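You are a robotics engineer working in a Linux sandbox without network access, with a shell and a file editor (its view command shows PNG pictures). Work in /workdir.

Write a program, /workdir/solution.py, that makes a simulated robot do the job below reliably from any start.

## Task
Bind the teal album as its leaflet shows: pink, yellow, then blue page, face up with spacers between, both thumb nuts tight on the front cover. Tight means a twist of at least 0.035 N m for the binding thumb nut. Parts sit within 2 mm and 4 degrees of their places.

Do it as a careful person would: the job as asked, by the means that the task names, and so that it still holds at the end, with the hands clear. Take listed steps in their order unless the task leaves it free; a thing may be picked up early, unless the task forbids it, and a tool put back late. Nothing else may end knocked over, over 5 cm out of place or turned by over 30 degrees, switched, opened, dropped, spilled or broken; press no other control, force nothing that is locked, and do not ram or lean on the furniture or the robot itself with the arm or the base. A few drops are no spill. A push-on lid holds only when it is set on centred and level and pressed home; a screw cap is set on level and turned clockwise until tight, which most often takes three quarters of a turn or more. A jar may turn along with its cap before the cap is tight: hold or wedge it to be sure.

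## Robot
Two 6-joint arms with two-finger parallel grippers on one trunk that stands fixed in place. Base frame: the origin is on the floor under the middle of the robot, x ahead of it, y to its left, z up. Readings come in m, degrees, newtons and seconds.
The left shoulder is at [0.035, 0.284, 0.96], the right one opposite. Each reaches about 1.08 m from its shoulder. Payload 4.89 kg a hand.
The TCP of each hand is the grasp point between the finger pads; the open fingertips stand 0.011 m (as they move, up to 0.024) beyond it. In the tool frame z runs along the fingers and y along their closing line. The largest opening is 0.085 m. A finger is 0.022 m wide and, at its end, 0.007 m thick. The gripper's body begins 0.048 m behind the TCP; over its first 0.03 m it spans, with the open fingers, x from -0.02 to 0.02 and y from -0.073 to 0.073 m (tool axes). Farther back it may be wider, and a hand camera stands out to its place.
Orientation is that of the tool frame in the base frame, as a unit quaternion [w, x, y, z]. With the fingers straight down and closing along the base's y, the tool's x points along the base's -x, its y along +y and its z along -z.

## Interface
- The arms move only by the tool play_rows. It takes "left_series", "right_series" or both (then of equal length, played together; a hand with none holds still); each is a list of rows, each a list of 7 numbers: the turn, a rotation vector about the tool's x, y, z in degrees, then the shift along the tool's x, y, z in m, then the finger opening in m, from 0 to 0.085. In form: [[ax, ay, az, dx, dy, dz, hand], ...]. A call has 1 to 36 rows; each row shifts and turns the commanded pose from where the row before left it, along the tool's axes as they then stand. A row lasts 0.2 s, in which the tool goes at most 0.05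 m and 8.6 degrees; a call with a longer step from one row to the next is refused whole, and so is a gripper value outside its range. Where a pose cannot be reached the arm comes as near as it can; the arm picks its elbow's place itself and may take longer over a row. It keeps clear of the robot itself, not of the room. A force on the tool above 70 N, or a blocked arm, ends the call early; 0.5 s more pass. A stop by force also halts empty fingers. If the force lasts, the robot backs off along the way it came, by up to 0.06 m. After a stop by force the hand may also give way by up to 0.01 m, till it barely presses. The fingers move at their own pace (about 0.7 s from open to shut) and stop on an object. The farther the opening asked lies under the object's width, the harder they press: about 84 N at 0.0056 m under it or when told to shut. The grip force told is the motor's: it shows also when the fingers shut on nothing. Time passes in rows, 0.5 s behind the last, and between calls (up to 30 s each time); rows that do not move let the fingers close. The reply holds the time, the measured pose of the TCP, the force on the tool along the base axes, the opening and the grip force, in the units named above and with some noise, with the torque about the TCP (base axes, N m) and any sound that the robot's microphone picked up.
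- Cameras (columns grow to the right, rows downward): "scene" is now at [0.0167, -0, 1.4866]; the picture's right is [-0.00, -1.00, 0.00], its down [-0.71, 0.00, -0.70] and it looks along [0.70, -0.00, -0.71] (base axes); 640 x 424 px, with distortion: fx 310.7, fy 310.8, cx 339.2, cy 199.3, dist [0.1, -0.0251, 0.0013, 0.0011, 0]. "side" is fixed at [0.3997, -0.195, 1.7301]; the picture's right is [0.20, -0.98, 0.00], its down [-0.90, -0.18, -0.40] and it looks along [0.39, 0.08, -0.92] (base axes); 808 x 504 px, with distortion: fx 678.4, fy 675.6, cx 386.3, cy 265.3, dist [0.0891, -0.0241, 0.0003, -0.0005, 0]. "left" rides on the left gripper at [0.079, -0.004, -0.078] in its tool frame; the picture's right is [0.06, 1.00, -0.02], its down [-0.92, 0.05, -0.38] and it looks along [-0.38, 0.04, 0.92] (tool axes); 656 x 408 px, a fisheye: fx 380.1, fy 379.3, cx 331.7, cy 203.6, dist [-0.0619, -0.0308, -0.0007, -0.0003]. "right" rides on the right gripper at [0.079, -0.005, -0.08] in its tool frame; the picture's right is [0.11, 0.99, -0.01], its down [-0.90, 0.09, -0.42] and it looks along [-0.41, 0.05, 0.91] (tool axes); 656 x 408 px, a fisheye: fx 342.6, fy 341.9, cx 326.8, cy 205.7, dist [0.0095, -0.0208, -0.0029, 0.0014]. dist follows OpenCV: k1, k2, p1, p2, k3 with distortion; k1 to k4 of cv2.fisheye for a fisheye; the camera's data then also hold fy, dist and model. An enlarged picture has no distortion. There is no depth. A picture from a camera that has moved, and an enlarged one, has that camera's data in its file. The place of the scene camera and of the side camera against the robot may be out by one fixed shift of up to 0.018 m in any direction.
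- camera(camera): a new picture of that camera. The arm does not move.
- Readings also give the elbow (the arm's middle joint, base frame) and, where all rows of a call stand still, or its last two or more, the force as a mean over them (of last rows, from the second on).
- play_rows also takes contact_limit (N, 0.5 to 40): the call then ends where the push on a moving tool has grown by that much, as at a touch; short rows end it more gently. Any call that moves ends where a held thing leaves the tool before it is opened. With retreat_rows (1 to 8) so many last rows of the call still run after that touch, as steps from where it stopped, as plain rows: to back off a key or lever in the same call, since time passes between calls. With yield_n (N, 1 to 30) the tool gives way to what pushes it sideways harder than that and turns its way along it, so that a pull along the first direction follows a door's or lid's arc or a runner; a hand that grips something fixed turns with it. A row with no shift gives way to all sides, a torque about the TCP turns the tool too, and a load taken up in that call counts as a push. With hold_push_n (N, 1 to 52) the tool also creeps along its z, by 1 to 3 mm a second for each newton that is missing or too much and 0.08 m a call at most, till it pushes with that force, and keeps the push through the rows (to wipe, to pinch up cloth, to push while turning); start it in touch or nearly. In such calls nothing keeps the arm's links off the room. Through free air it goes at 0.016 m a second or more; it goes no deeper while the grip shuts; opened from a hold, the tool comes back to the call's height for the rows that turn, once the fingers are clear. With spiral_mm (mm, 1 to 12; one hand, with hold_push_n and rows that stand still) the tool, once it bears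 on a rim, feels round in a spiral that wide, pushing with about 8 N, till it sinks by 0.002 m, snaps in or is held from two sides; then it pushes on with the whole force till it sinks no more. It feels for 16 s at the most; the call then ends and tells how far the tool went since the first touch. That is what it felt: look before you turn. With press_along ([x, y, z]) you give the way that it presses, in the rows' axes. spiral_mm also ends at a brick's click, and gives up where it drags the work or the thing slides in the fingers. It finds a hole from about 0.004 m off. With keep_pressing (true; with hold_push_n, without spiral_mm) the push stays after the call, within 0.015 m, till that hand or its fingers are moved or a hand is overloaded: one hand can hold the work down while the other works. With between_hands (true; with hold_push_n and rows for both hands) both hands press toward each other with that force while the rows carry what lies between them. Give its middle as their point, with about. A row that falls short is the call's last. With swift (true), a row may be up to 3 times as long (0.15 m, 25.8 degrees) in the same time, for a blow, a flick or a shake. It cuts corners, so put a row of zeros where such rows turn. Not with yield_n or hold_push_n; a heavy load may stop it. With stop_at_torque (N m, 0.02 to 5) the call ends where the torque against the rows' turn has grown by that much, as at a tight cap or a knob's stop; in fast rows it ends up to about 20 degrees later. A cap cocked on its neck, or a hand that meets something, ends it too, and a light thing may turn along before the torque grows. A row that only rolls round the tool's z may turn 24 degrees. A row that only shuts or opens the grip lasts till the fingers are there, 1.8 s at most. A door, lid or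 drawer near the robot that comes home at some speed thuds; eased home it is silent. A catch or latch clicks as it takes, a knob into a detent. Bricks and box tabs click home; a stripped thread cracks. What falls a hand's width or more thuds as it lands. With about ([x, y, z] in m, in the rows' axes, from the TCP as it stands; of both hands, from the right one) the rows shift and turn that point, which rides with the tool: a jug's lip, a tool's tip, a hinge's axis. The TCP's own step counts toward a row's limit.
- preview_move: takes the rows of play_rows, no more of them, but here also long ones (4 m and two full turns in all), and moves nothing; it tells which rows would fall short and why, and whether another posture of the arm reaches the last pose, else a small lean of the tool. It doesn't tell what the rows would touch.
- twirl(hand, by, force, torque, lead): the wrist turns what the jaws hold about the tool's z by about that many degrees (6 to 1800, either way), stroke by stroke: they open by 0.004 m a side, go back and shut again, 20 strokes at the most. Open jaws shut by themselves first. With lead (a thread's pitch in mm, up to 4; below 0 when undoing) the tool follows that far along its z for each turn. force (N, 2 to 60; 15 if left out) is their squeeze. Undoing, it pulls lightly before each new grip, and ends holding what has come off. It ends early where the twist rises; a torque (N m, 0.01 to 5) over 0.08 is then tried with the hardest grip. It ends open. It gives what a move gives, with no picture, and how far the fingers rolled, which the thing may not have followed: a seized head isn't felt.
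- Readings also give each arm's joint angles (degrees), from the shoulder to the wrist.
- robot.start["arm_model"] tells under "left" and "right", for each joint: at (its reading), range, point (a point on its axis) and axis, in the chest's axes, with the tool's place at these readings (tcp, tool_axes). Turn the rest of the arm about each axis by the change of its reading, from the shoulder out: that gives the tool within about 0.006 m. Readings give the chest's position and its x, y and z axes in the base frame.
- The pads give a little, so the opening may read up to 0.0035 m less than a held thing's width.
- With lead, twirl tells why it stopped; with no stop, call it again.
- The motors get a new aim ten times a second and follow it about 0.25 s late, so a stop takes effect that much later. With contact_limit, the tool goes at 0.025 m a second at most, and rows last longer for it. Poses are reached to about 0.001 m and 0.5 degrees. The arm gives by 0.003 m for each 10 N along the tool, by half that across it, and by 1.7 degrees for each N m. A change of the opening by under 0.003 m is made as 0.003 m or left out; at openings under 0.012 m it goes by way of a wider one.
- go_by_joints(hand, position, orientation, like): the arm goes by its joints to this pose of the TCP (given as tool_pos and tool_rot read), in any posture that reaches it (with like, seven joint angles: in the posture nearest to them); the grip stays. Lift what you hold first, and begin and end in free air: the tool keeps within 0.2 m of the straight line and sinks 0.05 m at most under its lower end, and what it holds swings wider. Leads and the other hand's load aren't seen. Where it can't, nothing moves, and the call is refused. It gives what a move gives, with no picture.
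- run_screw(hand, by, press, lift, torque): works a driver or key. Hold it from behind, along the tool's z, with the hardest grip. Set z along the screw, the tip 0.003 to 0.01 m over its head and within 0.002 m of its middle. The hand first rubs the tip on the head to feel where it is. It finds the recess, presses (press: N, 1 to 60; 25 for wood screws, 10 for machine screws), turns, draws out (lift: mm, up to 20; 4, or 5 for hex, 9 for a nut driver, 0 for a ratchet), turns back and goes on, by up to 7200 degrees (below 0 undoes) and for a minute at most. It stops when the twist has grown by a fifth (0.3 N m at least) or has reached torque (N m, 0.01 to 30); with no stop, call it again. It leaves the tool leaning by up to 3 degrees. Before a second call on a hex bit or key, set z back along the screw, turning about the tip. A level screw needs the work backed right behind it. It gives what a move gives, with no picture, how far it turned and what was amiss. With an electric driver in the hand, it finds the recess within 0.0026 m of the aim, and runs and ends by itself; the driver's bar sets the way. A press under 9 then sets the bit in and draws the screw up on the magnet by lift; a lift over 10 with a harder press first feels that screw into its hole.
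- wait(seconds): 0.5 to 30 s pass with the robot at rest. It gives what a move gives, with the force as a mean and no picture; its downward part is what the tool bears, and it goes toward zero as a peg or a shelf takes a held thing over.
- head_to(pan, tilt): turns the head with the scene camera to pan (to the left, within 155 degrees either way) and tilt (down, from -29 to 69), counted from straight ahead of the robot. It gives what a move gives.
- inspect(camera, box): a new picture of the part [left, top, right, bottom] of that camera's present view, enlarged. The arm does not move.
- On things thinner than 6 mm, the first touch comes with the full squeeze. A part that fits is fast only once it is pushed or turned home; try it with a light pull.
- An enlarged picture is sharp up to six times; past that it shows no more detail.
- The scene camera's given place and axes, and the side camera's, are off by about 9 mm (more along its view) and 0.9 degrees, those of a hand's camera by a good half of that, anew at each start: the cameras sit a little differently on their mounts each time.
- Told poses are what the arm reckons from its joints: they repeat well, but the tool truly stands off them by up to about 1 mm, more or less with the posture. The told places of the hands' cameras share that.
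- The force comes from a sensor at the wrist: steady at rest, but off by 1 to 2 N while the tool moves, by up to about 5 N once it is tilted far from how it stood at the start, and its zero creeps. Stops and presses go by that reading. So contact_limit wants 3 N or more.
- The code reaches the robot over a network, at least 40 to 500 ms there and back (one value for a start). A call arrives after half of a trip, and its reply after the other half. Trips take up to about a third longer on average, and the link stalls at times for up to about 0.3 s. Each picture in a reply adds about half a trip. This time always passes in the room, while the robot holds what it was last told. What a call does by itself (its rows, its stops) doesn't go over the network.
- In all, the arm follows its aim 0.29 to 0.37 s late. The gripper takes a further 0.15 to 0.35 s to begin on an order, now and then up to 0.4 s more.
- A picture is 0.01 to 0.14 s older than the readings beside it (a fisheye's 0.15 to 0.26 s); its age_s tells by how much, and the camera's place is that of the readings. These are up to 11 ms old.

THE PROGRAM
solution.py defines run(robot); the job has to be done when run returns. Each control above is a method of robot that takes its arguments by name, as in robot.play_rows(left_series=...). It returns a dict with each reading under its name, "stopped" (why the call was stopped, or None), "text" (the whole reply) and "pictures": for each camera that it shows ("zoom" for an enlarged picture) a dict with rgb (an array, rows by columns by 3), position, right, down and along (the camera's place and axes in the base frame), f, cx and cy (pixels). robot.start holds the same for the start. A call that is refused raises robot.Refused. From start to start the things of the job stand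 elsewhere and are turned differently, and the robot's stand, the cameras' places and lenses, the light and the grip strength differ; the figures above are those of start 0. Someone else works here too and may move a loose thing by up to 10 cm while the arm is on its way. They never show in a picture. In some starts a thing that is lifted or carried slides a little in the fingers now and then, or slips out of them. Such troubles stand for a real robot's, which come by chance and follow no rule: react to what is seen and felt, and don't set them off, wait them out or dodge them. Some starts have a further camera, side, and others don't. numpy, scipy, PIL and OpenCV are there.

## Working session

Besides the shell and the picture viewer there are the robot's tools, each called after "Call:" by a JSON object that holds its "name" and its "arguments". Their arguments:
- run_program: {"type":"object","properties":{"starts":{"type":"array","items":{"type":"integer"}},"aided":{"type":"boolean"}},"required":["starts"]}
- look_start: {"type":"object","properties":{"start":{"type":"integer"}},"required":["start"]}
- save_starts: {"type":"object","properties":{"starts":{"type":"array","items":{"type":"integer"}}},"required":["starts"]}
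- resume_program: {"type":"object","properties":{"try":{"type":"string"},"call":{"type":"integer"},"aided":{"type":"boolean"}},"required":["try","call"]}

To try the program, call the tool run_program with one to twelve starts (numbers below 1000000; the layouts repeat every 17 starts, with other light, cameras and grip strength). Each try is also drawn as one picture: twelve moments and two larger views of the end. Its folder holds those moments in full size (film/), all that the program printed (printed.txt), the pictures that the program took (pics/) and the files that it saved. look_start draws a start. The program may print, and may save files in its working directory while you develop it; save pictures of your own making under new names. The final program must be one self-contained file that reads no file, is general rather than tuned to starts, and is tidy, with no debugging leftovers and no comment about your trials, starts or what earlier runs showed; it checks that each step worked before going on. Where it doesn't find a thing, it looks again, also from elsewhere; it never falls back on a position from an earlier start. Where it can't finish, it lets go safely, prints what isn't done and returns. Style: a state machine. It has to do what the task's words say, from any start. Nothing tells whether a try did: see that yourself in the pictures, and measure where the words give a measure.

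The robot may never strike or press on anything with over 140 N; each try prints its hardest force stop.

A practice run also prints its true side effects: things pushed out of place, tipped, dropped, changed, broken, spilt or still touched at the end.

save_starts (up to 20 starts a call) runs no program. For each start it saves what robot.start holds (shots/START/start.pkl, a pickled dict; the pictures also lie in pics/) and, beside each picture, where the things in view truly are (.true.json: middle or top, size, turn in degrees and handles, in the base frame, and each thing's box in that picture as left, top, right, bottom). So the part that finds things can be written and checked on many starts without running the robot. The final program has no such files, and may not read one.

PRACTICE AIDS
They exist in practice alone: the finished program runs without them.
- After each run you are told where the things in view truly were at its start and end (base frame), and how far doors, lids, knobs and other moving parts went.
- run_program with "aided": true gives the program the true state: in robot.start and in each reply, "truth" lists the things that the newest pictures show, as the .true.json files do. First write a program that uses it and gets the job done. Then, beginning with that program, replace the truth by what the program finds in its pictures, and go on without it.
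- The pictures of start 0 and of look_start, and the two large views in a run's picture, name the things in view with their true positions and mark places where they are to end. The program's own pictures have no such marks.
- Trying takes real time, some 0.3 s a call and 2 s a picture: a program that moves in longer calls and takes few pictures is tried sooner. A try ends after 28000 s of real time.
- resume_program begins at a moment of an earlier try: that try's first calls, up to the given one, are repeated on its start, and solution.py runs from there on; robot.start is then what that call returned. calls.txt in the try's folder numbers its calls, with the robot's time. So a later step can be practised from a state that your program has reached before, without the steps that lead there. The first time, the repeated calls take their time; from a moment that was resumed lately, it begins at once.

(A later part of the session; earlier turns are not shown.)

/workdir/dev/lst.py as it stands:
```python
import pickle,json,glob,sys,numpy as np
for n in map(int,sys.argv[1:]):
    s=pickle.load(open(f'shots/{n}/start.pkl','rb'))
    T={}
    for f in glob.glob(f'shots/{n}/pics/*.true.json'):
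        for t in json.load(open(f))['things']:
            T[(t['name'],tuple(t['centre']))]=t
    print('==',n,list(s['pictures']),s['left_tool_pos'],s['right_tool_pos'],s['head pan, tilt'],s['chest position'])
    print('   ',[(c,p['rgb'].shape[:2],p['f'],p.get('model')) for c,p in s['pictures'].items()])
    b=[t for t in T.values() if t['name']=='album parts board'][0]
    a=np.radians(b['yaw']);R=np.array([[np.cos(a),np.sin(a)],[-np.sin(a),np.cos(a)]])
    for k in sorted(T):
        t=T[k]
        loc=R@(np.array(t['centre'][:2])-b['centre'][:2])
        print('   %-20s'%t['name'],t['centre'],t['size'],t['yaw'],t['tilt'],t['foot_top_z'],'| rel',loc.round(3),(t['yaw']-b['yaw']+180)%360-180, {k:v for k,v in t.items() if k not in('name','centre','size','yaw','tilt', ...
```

View /workdir/dev/m.png

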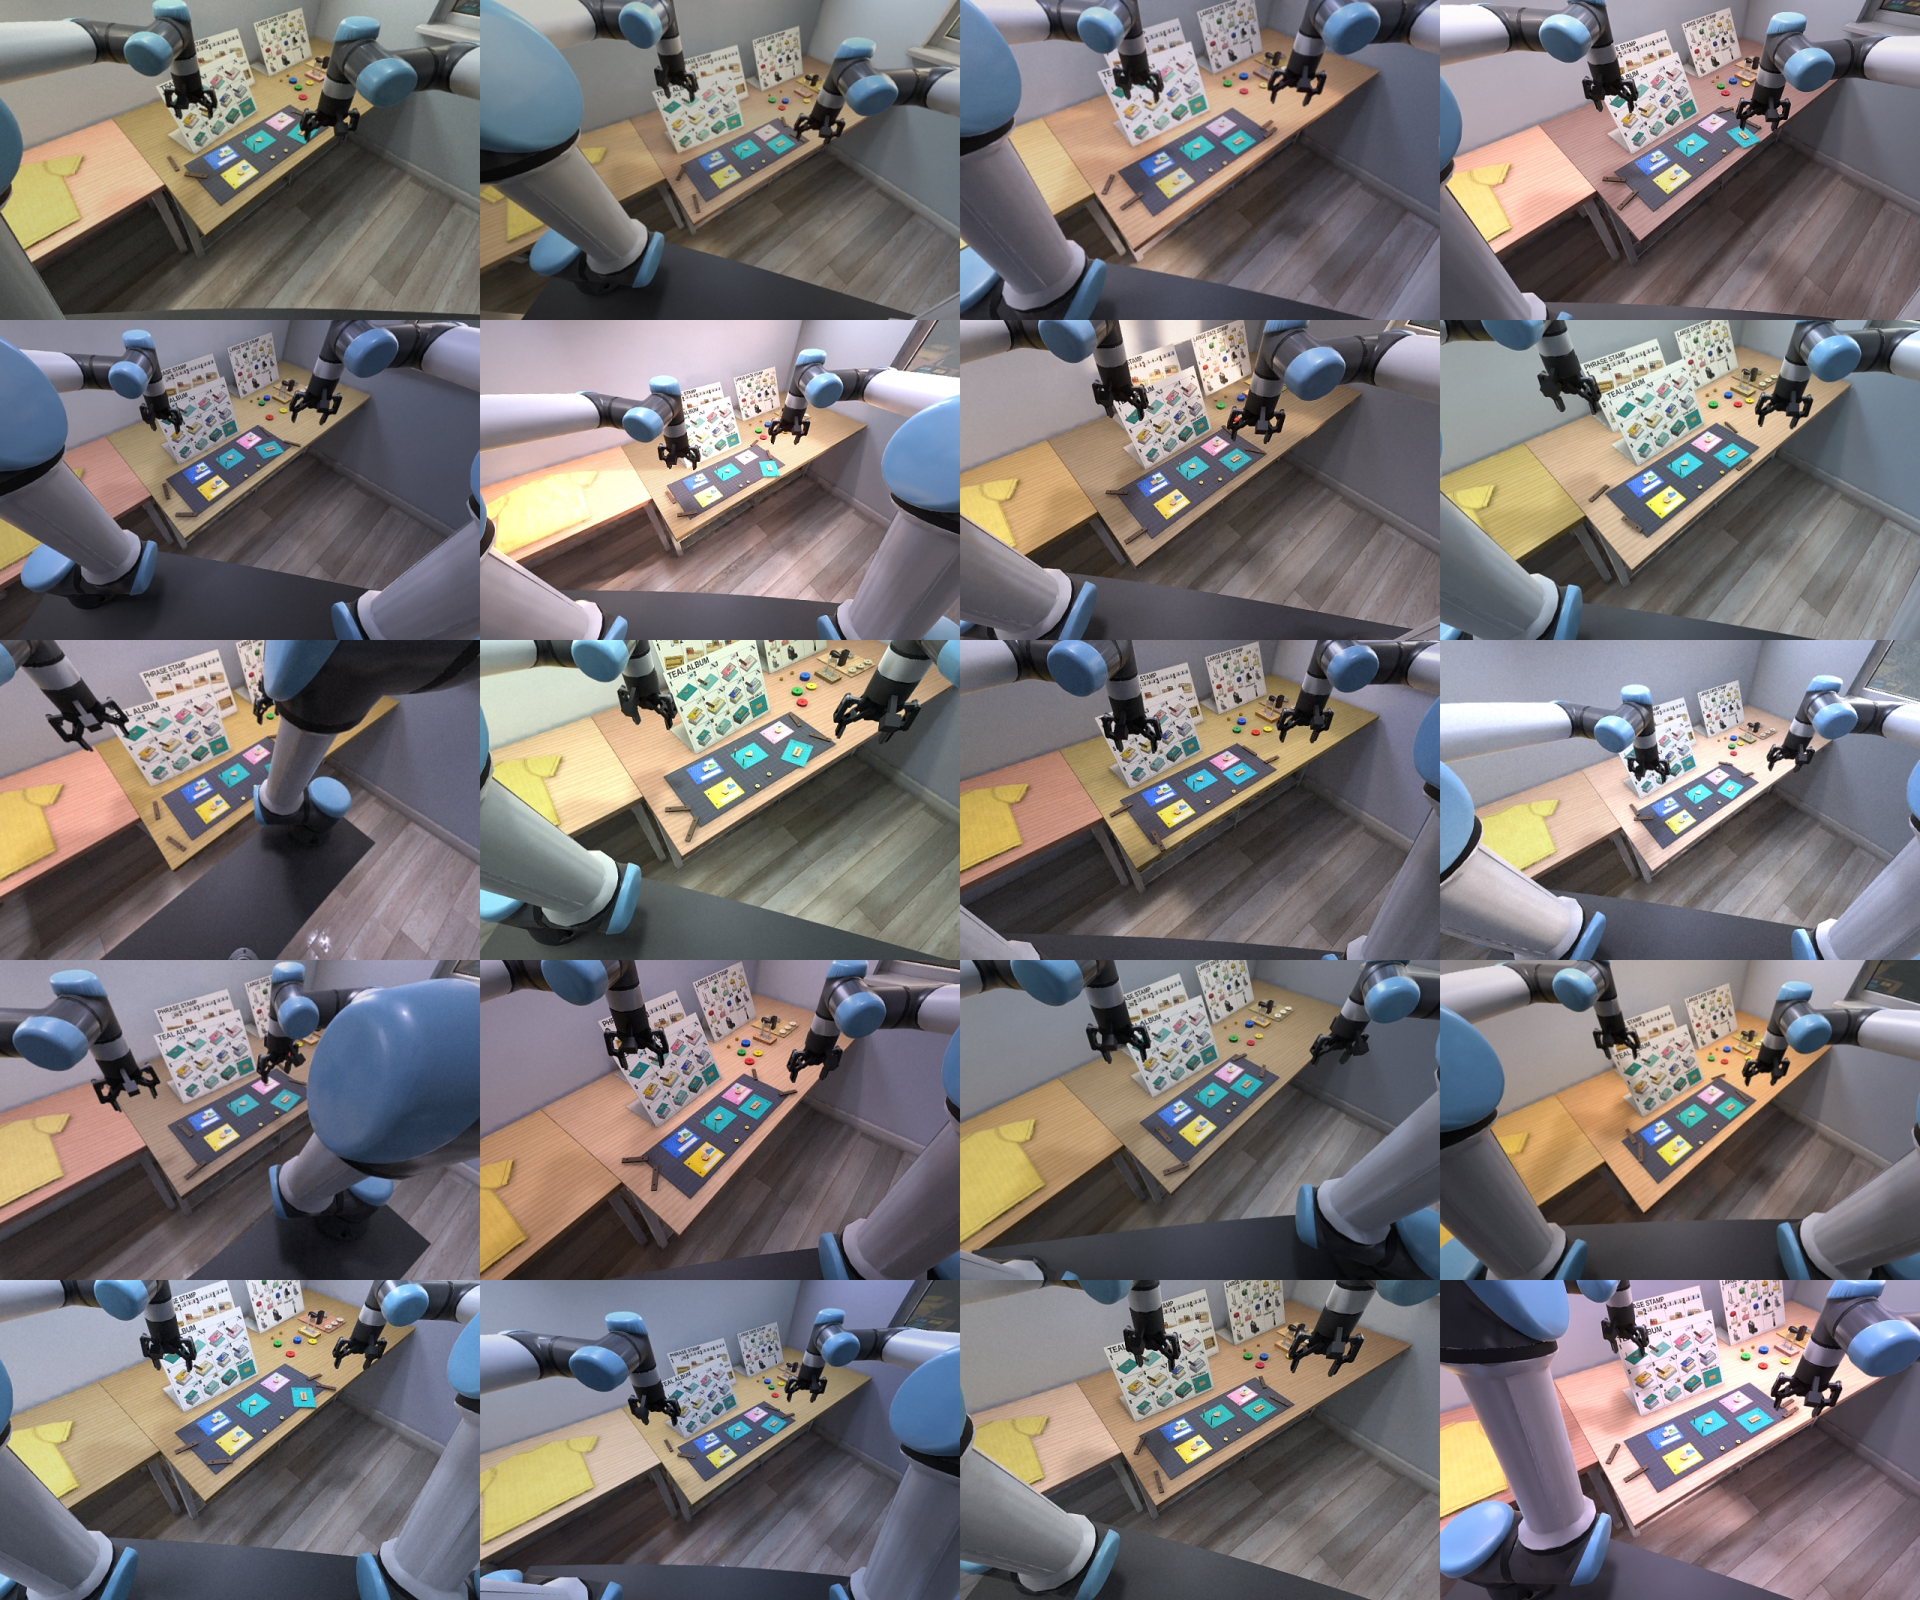

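```bash
cd /workdir; python3 dev/lst.py 8 9 10 11 12 13 14 15 16 17 18 19 | grep -E "==|spacer|front|back|leaflet|board|scene" | cut -c1-150 | sed 's/  */ /g'
cat > solution.py <<'E'
import numpy as np, pickle
from scipy.spatial.transform import Rotation as Rot
def run(robot):
    r=robot.inspect(camera='side',box=[0,0,380,290])
    print(r['text']); print({k:v for k,v in r['pictures']['zoom'].items() if k!='rgb'}, r['pictures']['zoom']['rgb'].shape, list(r))
    for b in ([40,20,200,180],[170,10,350,150],[80,130,240,290],[200,90,370,220]):
        r=robot.inspect(camera='side',box=b)
        print({k:v for k,v in r['pictures']['zoom'].items() if k!='rgb'}, r['pictures']['zoom']['rgb'].shape)
    r=robot.inspect(camera='side',box=[270,215,410,350])
    r=robot.inspect(camera='side',box=[150,255,310,430])
    r=robot.inspect(camera='side',box=[360,155,570,320])
    r=robot.play_rows(right_series=[[0,0,0,-0.02,0,0,0.085]]*3)
    print(r['text'],list(r),list(r['pictures']))
    r=robot.preview_move(right_series=[[0,0,0,-0.6,0,0.27,0.085]])
    print(r)
E
```

```text
== 8 ['scene', 'right', 'left', 'side'] [0.5595, -0.0334, 1.0653] [0.4553, -0.559, 0.9774] [-39.4, 56.9] [0.0002, 0.0, 0.9601]
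 [('scene', (424, 640), 250.4, 'radial'), ('right', (408, 656), 374.9, 'fisheye'), ('left', (408, 656), 361.3, 'fisheye'), ('side', (504, 808), 509
 album back cover [0.465, -0.377, 0.768] [0.125, 0.095, 0.05] -89.0 0 [0.743, 0.793] | rel [0.001 0.023] 0.0 
 album front cover [0.357, -0.576, 0.748] [0.125, 0.095, 0.01] -107.0 0 [0.743, 0.753] | rel [ 0.198 -0.088] -18.0 
 album leaflet [0.721, -0.267, 0.87] [0.42, 0.193, 0.265] -94.0 0 [0.737, 1.002] | rel [-0.104 0.281] -5.0 
 album parts board [0.442, -0.376, 0.74] [0.633, 0.255, 0.006] -89.0 0 [0.737, 0.743] | rel [0. 0.] 0.0 
 spacer strip [0.339, -0.011, 0.741] [0.017, 0.089, 0.008] 108.0 0 [0.737, 0.745] | rel [-0.367 -0.097] -163.0 
 spacer strip [0.356, -0.726, 0.741] [0.017, 0.089, 0.008] 80.0 0 [0.737, 0.745] | rel [ 0.348 -0.092] 169.0 
 spacer strip [0.517, -0.016, 0.741] [0.017, 0.089, 0.008] -106.0 0 [0.737, 0.745] | rel [-0.359 0.081] -17.0 
 spacer strip [0.544, -0.723, 0.744] [0.017, 0.089, 0.008] 159.0 4 [0.737, 0.752] | rel [0.349 0.096] -112.0 
== 9 ['scene', 'right', 'left', 'side'] [0.5218, 0.3489, 0.9986] [0.5309, -0.1794, 1.0474] [13.8, 54.5] [-0.0001, 0.0, 0.9599]
 [('scene', (424, 640), 335.7, 'radial'), ('right', (408, 656), 382.2, 'fisheye'), ('left', (408, 656), 349.9, 'fisheye'), ('side', (504, 808), 413
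 album back cover [0.711, 0.084, 0.762] [0.122, 0.092, 0.049] -41.0 0 [0.737, 0.786] | rel [0.002 0.025] 0.0 
 album front cover [0.767, -0.095, 0.742] [0.122, 0.092, 0.01] 166.0 0 [0.737, 0.748] | rel [ 0.162 -0.074] -153.0 
 album leaflet [0.898, 0.241, 0.864] [0.42, 0.193, 0.265] -37.0 0 [0.732, 0.997] | rel [0.041 0.266] 4.0 
 album parts board [0.693, 0.067, 0.734] [0.647, 0.256, 0.006] -41.0 0 [0.732, 0.737] | rel [0. 0.] 0.0 
 spacer strip [0.354, 0.209, 0.739] [0.017, 0.087, 0.007] -94.0 5 [0.732, 0.746] | rel [-0.349 -0.115] -53.0 
 spacer strip [0.414, 0.277, 0.739] [0.017, 0.087, 0.007] -164.0 5 [0.732, 0.746] | rel [-0.348 -0.025] -123.0 
 spacer strip [0.872, -0.18, 0.741] [0.017, 0.087, 0.007] -14.0 0 [0.737, 0.745] | rel [ 0.297 -0.069] 27.0 
 spacer strip [0.96, -0.073, 0.741] [0.017, 0.087, 0.007] 122.0 0 [0.737, 0.745] | rel [0.293 0.07 ] 163.0 
== 10 ['scene', 'right', 'left', 'side'] [0.5636, 0.1935, 1.0667] [0.692, -0.2891, 1.0275] [3.5, 47.8] [0.0, 0.0001, 0.9601]
 [('scene', (424, 640), 317.9, 'radial'), ('right', (408, 656), 348.1, 'fisheye'), ('left', (408, 656), 340.7, 'fisheye'), ('side', (504, 808), 628
 album back cover [0.795, 0.022, 0.762] [0.129, 0.098, 0.052] -50.0 0 [0.736, 0.788] | rel [0.001 0.025] 0.0 
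 album front cover [0.852, -0.159, 0.741] [0.129, 0.098, 0.011] 130.0 0 [0.736, 0.747] | rel [ 0.177 -0.048] -180.0 
 album parts board [0.775, 0.007, 0.733] [0.668, 0.266, 0.006] -50.0 0 [0.73, 0.736] | rel [0. 0.] 0.0 
 spacer strip [0.473, 0.159, 0.74] [0.018, 0.092, 0.008] -57.0 0 [0.736, 0.744] | rel [-0.311 -0.134] -7.0 
 spacer strip [0.607, 0.327, 0.738] [0.018, 0.092, 0.008] -141.0 5 [0.73, 0.746] | rel [-0.353 0.077] -91.0 
 spacer strip [0.958, -0.318, 0.737] [0.018, 0.092, 0.008] 38.0 4 [0.73, 0.745] | rel [ 0.367 -0.069] 88.0 
 spacer strip [1.022, -0.217, 0.74] [0.018, 0.092, 0.008] 131.0 0 [0.736, 0.744] | rel [0.33 0.045] -179.0 
== 11 ['scene', 'right', 'left', 'side'] [0.5187, 0.2134, 1.0119] [0.6428, -0.2867, 1.016] [8.1, 47.3] [-0.0001, -0.0001, 0.9602]
 [('scene', (424, 640), 248.9, 'radial'), ('right', (408, 656), 355.3, 'fisheye'), ('left', (408, 656), 347.2, 'fisheye'), ('side', (504, 808), 632
 album back cover [0.727, 0.037, 0.773] [0.127, 0.096, 0.051] -43.0 0 [0.747, 0.798] | rel [0.002 0.024] 0.0 
 album front cover [0.787, -0.137, 0.752] [0.127, 0.096, 0.011] 148.0 0 [0.747, 0.758] | rel [ 0.165 -0.062] -169.0 
 album leaflet [0.869, 0.272, 0.874] [0.42, 0.193, 0.265] -41.0 0 [0.741, 1.007] | rel [-0.054 0.293] 2.0 
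 album parts board [0.709, 0.021, 0.744] [0.673, 0.253, 0.006] -43.0 0 [0.741, 0.747] | rel [0. 0.] 0.0 
 spacer strip [0.521, 0.286, 0.751] [0.017, 0.091, 0.008] 12.0 0 [0.747, 0.755] | rel [-0.318 0.066] 55.0 
 spacer strip [0.569, 0.347, 0.75] [0.017, 0.091, 0.008] -47.0 5 [0.742, 0.758] | rel [-0.325 0.143] -4.0 
 spacer strip [0.923, -0.242, 0.751] [0.017, 0.091, 0.008] 38.0 7 [0.742, 0.76] | rel [ 0.336 -0.046] 81.0 
 spacer strip [1.012, -0.112, 0.751] [0.017, 0.091, 0.008] 171.0 0 [0.747, 0.755] | rel [0.312 0.109] -146.0 
== 12 ['scene', 'right', 'left', 'side'] [0.5553, -0.0766, 1.0329] [0.446, -0.4865, 1.0146] [-34.6, 47.8] [-0.0002, 0.0002, 0.96]
 [('scene', (424, 640), 308.7, 'radial'), ('right', (408, 656), 363.9, 'fisheye'), ('left', (408, 656), 351.7, 'fisheye'), ('side', (504, 808), 604
 album back cover [0.624, -0.471, 0.767] [0.122, 0.093, 0.049] -85.0 0 [0.742, 0.791] | rel [0.002 0.025] 0.0 
 album front cover [0.538, -0.651, 0.747] [0.122, 0.093, 0.01] 106.0 0 [0.742, 0.753] | rel [ 0.174 -0.076] -169.0 
 album parts board [0.599, -0.471, 0.739] [0.633, 0.262, 0.006] -85.0 0 [0.736, 0.742] | rel [0. 0.] 0.0 
 spacer strip [0.447, -0.148, 0.744] [0.017, 0.087, 0.007] -170.0 5 [0.736, 0.752] | rel [-0.335 -0.123] -85.0 
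 spacer strip [0.601, -0.783, 0.746] [0.017, 0.087, 0.007] -59.0 0 [0.742, 0.75] | rel [ 0.311 -0.025] 26.0 
 spacer strip [0.632, -0.194, 0.746] [0.017, 0.087, 0.007] -80.0 0 [0.742, 0.75] | rel [-0.273 0.057] 5.0 
 spacer strip [0.761, -0.808, 0.74] [0.017, 0.087, 0.007] 84.0 0 [0.736, 0.744] | rel [0.35 0.132] 169.0 
== 13 ['scene', 'right', 'left', 'side'] [0.5961, 0.121, 1.0848] [0.5906, -0.3665, 1.0022] [-7.6, 49.5] [0.0001, -0.0001, 0.96]
 [('scene', (424, 640), 323.1, 'radial'), ('right', (408, 656), 353.5, 'fisheye'), ('left', (408, 656), 347.0, 'fisheye'), ('side', (504, 808), 649
 album back cover [0.688, -0.101, 0.77] [0.128, 0.097, 0.051] -47.0 0 [0.744, 0.796] | rel [0.001 0.023] 0.0 
 album front cover [0.744, -0.269, 0.75] [0.128, 0.097, 0.011] 134.0 0 [0.744, 0.755] | rel [ 0.162 -0.05 ] -179.0 
 album leaflet [0.888, 0.063, 0.871] [0.42, 0.193, 0.265] -46.0 0 [0.738, 1.004] | rel [0.018 0.282] 1.0 
 album parts board [0.67, -0.116, 0.741] [0.647, 0.249, 0.006] -47.0 0 [0.738, 0.744] | rel [0. 0.] 0.0 
 spacer strip [0.448, 0.147, 0.746] [0.018, 0.091, 0.008] 87.0 6 [0.738, 0.754] | rel [-0.344 0.017] 134.0 
 spacer strip [0.529, 0.218, 0.746] [0.018, 0.091, 0.008] -5.0 6 [0.738, 0.754] | rel [-0.34 0.125] 42.0 
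 spacer strip [0.809, -0.434, 0.748] [0.018, 0.091, 0.008] 17.0 7 [0.738, 0.757] | rel [ 0.327 -0.115] 64.0 
 spacer strip [0.963, -0.316, 0.746] [0.018, 0.091, 0.008] 84.0 5 [0.738, 0.754] | rel [0.346 0.078] 131.0 
== 14 ['scene', 'right', 'left', 'side'] [0.539, 0.1542, 1.0798] [0.5701, -0.4755, 0.9991] [-5.1, 51.7] [-0.0, 0.0, 0.9601]
 [('scene', (424, 640), 291.4, 'radial'), ('right', (408, 656), 362.6, 'fisheye'), ('left', (408, 656), 354.3, 'fisheye'), ('side', (504, 808), 641
 album front cover [0.745, -0.289, 0.748] [0.131, 0.099, 0.011] -46.0 0 [0.742, 0.753] | rel [ 0.16 -0.053] 3.0 
 album parts board [0.68, -0.133, 0.739] [0.638, 0.268, 0.006] -49.0 0 [0.736, 0.742] | rel [0. 0.] 0.0 
 spacer strip [0.356, 0.049, 0.744] [0.018, 0.093, 0.008] -163.0 4 [0.736, 0.751] | rel [-0.35 -0.125] -114.0 
 spacer strip [0.503, 0.097, 0.746] [0.018, 0.093, 0.008] 126.0 0 [0.742, 0.75] | rel [-0.29 0.017] 175.0 
 spacer strip [0.835, -0.389, 0.746] [0.018, 0.093, 0.008] -114.0 0 [0.742, 0.75] | rel [ 0.295 -0.051] -65.0 
 spacer strip [0.953, -0.296, 0.746] [0.018, 0.093, 0.008] 29.0 0 [0.742, 0.75] | rel [0.302 0.099] 78.0 
== 15 ['scene', 'right', 'left', 'side'] [0.663, 0.2212, 1.0598] [0.5719, -0.286, 1.0063] [-1.0, 50.2] [-0.0001, -0.0, 0.96]
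 [('scene', (424, 640), 255.9, 'radial'), ('right', (408, 656), 344.3, 'fisheye'), ('left', (408, 656), 368.8, 'fisheye'), ('side', (504, 808), 670
 album back cover [0.632, -0.043, 0.779] [0.129, 0.097, 0.051] -48.0 0 [0.753, 0.805] | rel [0.002 0.023] 0.0 
 album front cover [0.679, -0.239, 0.759] [0.129, 0.097, 0.011] 132.0 0 [0.753, 0.764] | rel [ 0.179 -0.073] -180.0 
 album leaflet [0.839, 0.099, 0.88] [0.42, 0.193, 0.265] -49.0 0 [0.747, 1.013] | rel [0.035 0.272] -1.0 
 album parts board [0.613, -0.057, 0.75] [0.652, 0.261, 0.006] -48.0 0 [0.747, 0.753] | rel [0. 0.] 0.0 
 spacer strip [0.432, 0.179, 0.757] [0.018, 0.092, 0.008] 99.0 0 [0.753, 0.761] | rel [-0.296 0.023] 147.0 
 spacer strip [0.514, 0.233, 0.757] [0.018, 0.092, 0.008] 122.0 0 [0.753, 0.761] | rel [-0.282 0.12 ] 170.0 
 spacer strip [0.765, -0.315, 0.757] [0.018, 0.092, 0.008] 119.0 0 [0.753, 0.761] | rel [ 0.293 -0.06 ] 167.0 
 spacer strip [0.931, -0.21, 0.755] [0.018, 0.092, 0.008] -153.0 28 [0.747, 0.763] | rel [0.326 0.134] -105.0 
== 16 ['scene', 'right', 'left', 'side'] [0.586, 0.248, 1.0448] [0.7126, -0.3243, 0.9915] [3.4, 50.3] [-0.0001, 0.0002, 0.96]
 [('scene', (424, 640), 313.3, 'radial'), ('right', (408, 656), 349.6, 'fisheye'), ('left', (408, 656), 357.3, 'fisheye'), ('side', (504, 808), 597
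 album back cover [0.741, -0.004, 0.781] [0.125, 0.094, 0.05] -43.0 0 [0.756, 0.806] | rel [0.002 0.024] 0.0 
 album front cover [0.806, -0.224, 0.761] [0.125, 0.094, 0.01] -178.0 0 [0.756, 0.766] | rel [ 0.2 -0.093] -135.0 
 album leaflet [0.887, 0.198, 0.882] [0.42, 0.193, 0.265] -47.0 0 [0.75, 1.015] | rel [-0.029 0.271] -4.0 
 album parts board [0.723, -0.02, 0.753] [0.672, 0.254, 0.006] -43.0 0 [0.75, 0.756] | rel [0. 0.] 0.0 
 spacer strip [0.44, 0.105, 0.76] [0.017, 0.089, 0.008] -170.0 0 [0.756, 0.763] | rel [-0.292 -0.102] -127.0 
 spacer strip [0.493, 0.238, 0.759] [0.017, 0.089, 0.008] -148.0 6 [0.75, 0.767] | rel [-0.344 0.032] -105.0 
 spacer strip [0.879, -0.335, 0.76] [0.017, 0.089, 0.008] 165.0 0 [0.756, 0.763] | rel [ 0.329 -0.124] -152.0 
 spacer strip [0.949, -0.291, 0.758] [0.017, 0.089, 0.008] 37.0 6 [0.75, 0.767] | rel [ 0.35 -0.044] 80.0 
== 17 ['scene', 'right', 'left', 'side'] [0.505, 0.243, 1.0508] [0.7049, -0.2774, 1.0223] [1.7, 45.0] [0.0001, -0.0001, 0.9601]
 [('scene', (424, 640), 250.3, 'radial'), ('right', (408, 656), 340.9, 'fisheye'), ('left', (408, 656), 360.4, 'fisheye'), ('side', (504, 808), 594
 album back cover [0.794, -0.032, 0.773] [0.128, 0.097, 0.051] -48.0 0 [0.748, 0.799] | rel [0.002 0.024] 0.0 
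 album front cover [0.854, -0.238, 0.753] [0.128, 0.097, 0.011] 141.0 0 [0.748, 0.758] | rel [ 0.195 -0.069] -171.0 
 album parts board [0.775, -0.047, 0.745] [0.646, 0.252, 0.006] -48.0 0 [0.742, 0.748] | rel [0. 0.] 0.0 
 spacer strip [0.599, 0.218, 0.752] [0.017, 0.091, 0.008] 171.0 0 [0.748, 0.756] | rel [-0.315 0.047] -141.0 
 spacer strip [0.665, 0.323, 0.746] [0.017, 0.091, 0.008] -55.0 0 [0.742, 0.75] | rel [-0.349 0.166] -7.0 
 spacer strip [0.931, -0.329, 0.752] [0.017, 0.091, 0.008] 27.0 0 [0.748, 0.756] | rel [ 0.314 -0.073] 75.0 
 spacer strip [0.999, -0.247, 0.752] [0.017, 0.091, 0.008] 155.0 0 [0.748, 0.756] | rel [0.299 0.033] -157.0 
== 18 ['scene', 'right', 'left', 'side'] [0.5398, 0.2745, 1.0846] [0.609, -0.1528, 1.0821] [14.4, 51.7] [-0.0002, -0.0001, 0.9598]
 [('scene', (424, 640), 299.4, 'radial'), ('right', (408, 656), 349.8, 'fisheye'), ('left', (408, 656), 358.3, 'fisheye'), ('side', (504, 808), 479
 album back cover [0.714, 0.099, 0.77] [0.126, 0.096, 0.051] -41.0 0 [0.744, 0.795] | rel [0.002 0.023] 0.0 
 album front cover [0.798, -0.075, 0.75] [0.126, 0.096, 0.011] 140.0 0 [0.744, 0.755] | rel [ 0.179 -0.054] -179.0 
 album leaflet [0.817, 0.362, 0.871] [0.42, 0.193, 0.265] -44.0 0 [0.738, 1.004] | rel [-0.093 0.289] -3.0 
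 album parts board [0.698, 0.083, 0.741] [0.664, 0.25, 0.006] -41.0 0 [0.738, 0.744] | rel [0. 0.] 0.0 
 spacer strip [0.351, 0.247, 0.742] [0.017, 0.09, 0.008] 123.0 0 [0.738, 0.746] | rel [-0.369 -0.104] 164.0 
 spacer strip [0.486, 0.371, 0.746] [0.017, 0.09, 0.008] 88.0 6 [0.738, 0.754] | rel [-0.349 0.078] 129.0 
 spacer strip [0.87, -0.161, 0.748] [0.017, 0.09, 0.008] 150.0 0 [0.744, 0.752] | rel [ 0.29 -0.071] -169.0 
 spacer strip [0.992, -0.08, 0.748] [0.017, 0.09, 0.008] -73.0 0 [0.744, 0.752] | rel [0.329 0.07 ] -32.0 
== 19 ['scene', 'right', 'left', 'side'] [0.6774, 0.4259, 1.0011] [0.5495, -0.111, 1.0029] [16.2, 50.1] [-0.0, -0.0, 0.9601]
 [('scene', (424, 640), 328.5, 'radial'), ('right', (408, 656), 377.2, 'fisheye'), ('left', (408, 656), 366.3, 'fisheye'), ('side', (504, 808), 570
 album back cover [0.675, 0.129, 0.776] [0.122, 0.093, 0.049] -40.0 0 [0.752, 0.801] | rel [0.002 0.023] 0.0 
 album front cover [0.743, -0.04, 0.757] [0.122, 0.093, 0.01] 139.0 0 [0.752, 0.762] | rel [ 0.163 -0.063] 179.0 
 album leaflet [0.853, 0.327, 0.879] [0.42, 0.193, 0.265] -42.0 0 [0.746, 1.011] | rel [0.011 0.289] -2.0 
 album parts board [0.659, 0.113, 0.749] [0.629, 0.25, 0.006] -40.0 0 [0.746, 0.752] | rel [0. 0.] 0.0 
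 phrase stamp leaflet [1.077, 0.427, 0.879] [0.42, 0.193, 0.265] -40.0 0 [0.746, 1.011] | rel [0.118 0.509] 0.0 
 spacer strip [0.381, 0.309, 0.753] [0.017, 0.087, 0.007] -128.0 5 [0.746, 0.761] | rel [-0.339 -0.029] -88.0 
 spacer strip [0.436, 0.42, 0.75] [0.017, 0.087, 0.007] -87.0 0 [0.746, 0.753] | rel [-0.368 0.092] -47.0 
 spacer strip [0.824, -0.173, 0.755] [0.017, 0.087, 0.007] -125.0 0 [0.752, 0.759] | rel [ 0.31 -0.113] -85.0 
 spacer strip [0.876, -0.158, 0.753] [0.017, 0.087, 0.007] -125.0 5 [0.746, 0.761] | rel [ 0.34 -0.068] -85.0 
```

Call:
{"name": "run_program", "arguments": {"starts": [0], "aided": true}}

```text
start 0: the program ran to its end; ended at 4 s after 10 calls; force stops 0; side effects: none; picture: runs/002_start0/film.png
truly, at the start (base frame, m): spacer strip middle [0.599, 0.218, 0.752], turned 171.0 degrees; pink album page middle [0.94, -0.141, 0.753], turned -45.0 degrees; spacer strip middle [0.665, 0.323, 0.746], turned -55.0 degrees; yellow album page middle [0.61, 0.048, 0.753], turned -48.0 degrees; spacer strip middle [0.931, -0.329, 0.752], turned 27.0 degrees; blue album page middle [0.7, 0.129, 0.753], turned -51.0 degrees; spacer strip middle [0.999, -0.247, 0.752], turned 155.0 degrees; album front cover middle [0.854, -0.238, 0.753], turned 141.0 degrees; binding thumb nut middle [0.69, -0.087, 0.753], turned 24.0 degrees; binding thumb nut middle [0.729, -0.147, 0.753], turned -25.0 degrees; album leaflet middle [0.936, 0.179, 0.875], turned -41.0 degrees; album back cover middle [0.794, -0.032, 0.773], turned -48.0 degrees; album parts board middle [0.775, -0.047, 0.745], turned -48.0 degrees
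truly, at the end (base frame, m): spacer strip middle [0.599, 0.218, 0.752], turned 171.0 degrees; pink album page middle [0.94, -0.141, 0.753], turned -45.0 degrees; spacer strip middle [0.665, 0.323, 0.746], turned -55.0 degrees; yellow album page middle [0.61, 0.048, 0.753], turned -48.0 degrees; spacer strip middle [0.931, -0.329, 0.752], turned 27.0 degrees; blue album page middle [0.7, 0.129, 0.753], turned -51.0 degrees; spacer strip middle [0.999, -0.247, 0.752], turned 155.0 degrees; album front cover middle [0.854, -0.238, 0.753], turned 141.0 degrees; binding thumb nut middle [0.69, -0.087, 0.753], turned 24.0 degrees; binding thumb nut middle [0.729, -0.147, 0.753], turned -25.0 degrees; album leaflet middle [0.936, 0.179, 0.875], turned -41.0 degrees; album parts board middle [0.775, -0.047, 0.745], turned -48.0 degrees; album back cover middle [0.794, -0.032, 0.773], turned -48.0 degrees
'right_grip_force', 'right_joint angles', 'right_elbow', "right joints allow a turn about the tool's z of", 'chest position', 'chest axes', 'head pan, tilt', 'truth', 'pictures'] []
{'stopped': None, 'text': 'right hand would fall short: row 1 (row 1: joint 3 at its end (1 is at the shoulder); short by 0.252 m and 0.0 degrees; no clear posture reaches the last pose from here)', 'right hand would fall short': 'row 1 (row 1: joint 3 at its end (1 is at the shoulder); short by 0.252 m and 0.0 degrees; no clear posture reaches the last pose from here)', 'truth': [{'name': 'spacer strip', 'centre': [0.599, 0.218, 0.752], 'size': [0.017, 0.091, 0.008], 'yaw': 171.0, 'tilt': 0, 'foot_top_z': [0.748, 0.756]}, {'name': 'pink album page', 'centre': [0.94, -0.141, 0.753], 'size': [0.123, 0.091, 0.01], 'yaw': -45.0, 'tilt': 0, 'foot_top_z': [0.748, 0.758]}, {'name': 'spacer strip', 'centre':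 [0.665, 0.323, 0.746], 'size': [0.017, 0.091, 0.008], 'yaw': -55.0, 'tilt': 0, 'foot_top_z': [0.742, 0.75]}, {'name': 'yellow album page', 'centre': [0.61, 0.048, 0.753], 'size': [0.123, 0.091, 0.01], 'yaw': -48.0, 'tilt': 0, 'foot_top_z': [0.748, 0.757]}, {'name': 'spacer strip', 'centre': [0.931, -0.329, 0.752], 'size': [0.017, 0.091, 0.008], 'yaw': 27.0, 'tilt': 0, 'foot_top_z': [0.748, 0.756]}, {'name': 'blue album page', 'centre': [0.7, 0.129, 0.753], 'size': [0.123, 0.091, 0.01], 'yaw': -51.0, 'tilt': 0, 'foot_top_z': [0.748, 0.757]}, {'name': 'spacer strip', 'centre': [0.999, -0.247, 0.752], 'size': [0.017, 0.091, 0.008], 'yaw': 155.0, 'tilt': 0, 'foot_top_z': [0.748, 0.756]}, {'name': 'album front cover', 'centre': [0.854, -0.238, 0.753], 'size': [0.128, 0.097, 0.011], 'yaw': 141.0, 'tilt': 0, 'foot_top_z': [0.748, 0.758]}, {'name': 'binding thumb nut', 'centre': [0.69, -0.087, 0.753], 'size': [0.016, 0.016, 0.011], 'yaw': 24.0, 'tilt': 0, 'foot_top_z': [0.748, 0.758]}, {'name': 'binding thumb nut', 'centre': [0.729, -0.147, 0.753], 'size': [0.016, 0.016, 0.011], 'yaw': -25.0, 'tilt': 0, 'foot_top_z': [0.748, 0.758]}, {'name': 'album leaflet', 'centre': [0.936, 0.179, 0.875], 'size': [0.42, 0.193, 0.265], 'yaw': -41.0, 'tilt': 0, 'foot_top_z': [0.742, 1.007]}, {'name': 'album parts board', 'centre': [0.775, -0.047, 0.745], 'size': [0.646, 0.252, 0.006], 'yaw': -48.0, 'tilt': 0, 'foot_top_z': [0.742, 0.748]}, {'name': 'album back cover', 'centre': [0.794, -0.032, 0.773], 'size': [0.128, 0.097, 0.051], 'yaw': -48.0, 'tilt': 0, 'foot_top_z': [0.748, 0.799]}], 'pictures': {}}
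```

```bash
cd /workdir; ls runs/002_start0 runs/002_start0/pics; cut -c1-400 runs/002_start0/printed.txt; cat runs/002_start0/calls.txt
```

```text
runs/002_start0:
calls.txt
film
film.png
pics
printed.txt
solution.py

runs/002_start0/pics:
000_left.json
000_left.png
000_right.json
000_right.png
000_scene.json
000_scene.png
000_side.json
000_side.png
001_zoom.json
001_zoom.png
002_zoom.json
002_zoom.png
003_zoom.json
003_zoom.png
004_zoom.json
004_zoom.png
005_zoom.json
005_zoom.png
006_zoom.json
006_zoom.png
007_zoom.json
007_zoom.png
008_zoom.json
008_zoom.png
1.76 times; it has an f, cx and cy of its own
{'position': array([ 0.3997, -0.195 ,  1.7301]), 'right': array([ 0.2007, -0.9797,  0.    ]), 'down': array([-0.8991, -0.1842, -0.397 ]), 'along': array([ 0.3889,  0.0797, -0.9178]), 'f': 1193.7, 'cx': 740.6, 'cy': 462.8, 'age_s': 0.031} (507, 808, 3) ['stopped', 'text', '1.76 times; it has an f, cx and cy of its own', 'truth', 'pictures']
{'position': array([ 0.3997, -0.195 ,  1.7301]), 'right': array([ 0.2007, -0.9797,  0.    ]), 'down': array([-0.8991, -0.1842, -0.397 ]), 'along': array([ 0.3889,  0.0797, -0.9178]), 'f': 2168.5, 'cx': 1237.8, 'cy': 774.4, 'age_s': 0.02} (507, 808, 3)
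{'position': array([ 0.3997, -0.195 ,  1.7301]), 'right': array([ 0.2007, -0.9797,  0.    ]), 'down': array([-0.8991, -0.1842, -0.397 ]), 'along': array([ 0.3889,  0.0797, -0.9178]), 'f': 2476.7, 'cx': 859.7, 'cy': 924.7, 'age_s': 0.036} (507, 808, 3)
{'position': array([ 0.3997, -0.195 ,  1.7301]), 'right': array([ 0.2007, -0.9797,  0.    ]), 'down': array([-0.8991, -0.1842, -0.397 ]), 'along': array([ 0.3889,  0.0797, -0.9178]), 'f': 2154.9, 'cx': 1112.6, 'cy': 428.2, 'age_s': 0.038} (507, 808, 3)
{'position': array([ 0.3997, -0.195 ,  1.7301]), 'right': array([ 0.2007, -0.9797,  0.    ]), 'down': array([-0.8991, -0.1842, -0.397 ]), 'along': array([ 0.3889,  0.0797, -0.9178]), 'f': 2647.2, 'cx': 796.4, 'cy': 682.9, 'age_s': 0.031} (507, 808, 3)
clock: 3.5
left_tool_pos: [0.6209, 0.1782, 1.0245]
left_tool_rot: [0.0, 0.001, 1.0, 0.0]
left_ft_force: [0.6, 0.5, -0.4]
left_wrist_torque: [-0.07, 0.08, 0.0]
left_gripper_width: 0.0853
left_grip_force: 0.1
left_joint angles: [10.7, 16.0, 0.0, 89.1, 105.1, 90.0, 10.5]
left_elbow: [0.1737, 0.391, 1.369]
right_tool_pos: [0.5819, -0.2059, 1.0217]
right_tool_rot: [-0.001, 0.0, 1.0, 0.0]
right_ft_force: [-0.8, -0.3, -0.1]
right_wrist_torque: [0.03, -0.11, 0.01]
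right_gripper_width: 0.0853
right_grip_force: 0.0
right_joint angles: [8.6, 9.9, 0.0, 97.1, 106.9, 90.0, 8.5]
right_elbow: [0.1309, -0.4021, 1.3791]
right joints allow a turn about the tool's z of: [160.0, -180.0]
chest position: [-0.0001, -0.0002, 0.9601]
chest axes: [[1.0, 0.0, 0.0], [0.0, 1.0, 0.0], [0.0, 0.0, 1.0]]
head pan, tilt: [0.0, 45.4] ['stopped', 'text', 'clock', 'left_tool_pos', 'left_tool_rot', 'left_ft_force', 'left_wrist_torque', 'left_gripper_width', 'left_grip_force', 'left_joint angles', 'left_elbow', 'right_tool_pos', 'right_tool_rot', 'right_ft_force', 'right_wrist_torque', 'right_gripper_width', 'right_grip_force', 'right_joint angles', 'right_elbow', "right joints allow a turn about the to
{'stopped': None, 'text': 'right hand would fall short: row 1 (row 1: joint 3 at its end (1 is at the shoulder); short by 0.252 m and 0.0 degrees; no clear posture reaches the last pose from here)', 'right hand would fall short': 'row 1 (row 1: joint 3 at its end (1 is at the shoulder); short by 0.252 m and 0.0 degrees; no clear posture reaches the last pose from here)', 'truth': [{'name': 'spacer
1 0.1 s inspect
2 0.4 s inspect
3 0.7 s inspect
4 0.9 s inspect
5 1.2 s inspect
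6 1.4 s inspect
7 1.7 s inspect
8 1.9 s inspect
9 3.5 s play_rows
10 3.7 s preview_move
```

```bash
cd /workdir; cat > dev/mont.py <<'E'
import cv2,numpy as np,sys
# mont.py out cols scale files...
out,cols,sc=sys.argv[1],int(sys.argv[2]),float(sys.argv[3]);fs=sys.argv[4:]
ims=[cv2.imread(f) for f in fs]
ims=[cv2.resize(i,None,fx=sc,fy=sc,interpolation=cv2.INTER_AREA if sc<1 else cv2.INTER_CUBIC) for i in ims]
h=max(i.shape[0] for i in ims);w=max(i.shape[1] for i in ims)
rows=(len(ims)+cols-1)//cols
M=np.zeros((rows*h,cols*w,3),np.uint8)
for k,(i,f) in enumerate(zip(ims,fs)):
    r,c=divmod(k,cols);M[r*h:r*h+i.shape[0],c*w:c*w+i.shape[1]]=i
    t=f.replace('runs/','').replace('pics/','').replace('.png','')
    cv2.putText(M,t,(c*w+3,r*h+12),0,0.4,(0,0,0),3);cv2.putText(M,t,(c*w+3,r*h+12),0,0.4,(255,255,255),1)
cv2.imwrite(out,M)
E
python3 dev/mont.py dev/m.png 2 1 runs/002_start0/pics/00[2-5]_zoom.png; python3 dev/mont.py dev/m2.png 2 1 runs/002_start0/pics/00[1678]_zoom.png
```

```text
(no output)
```

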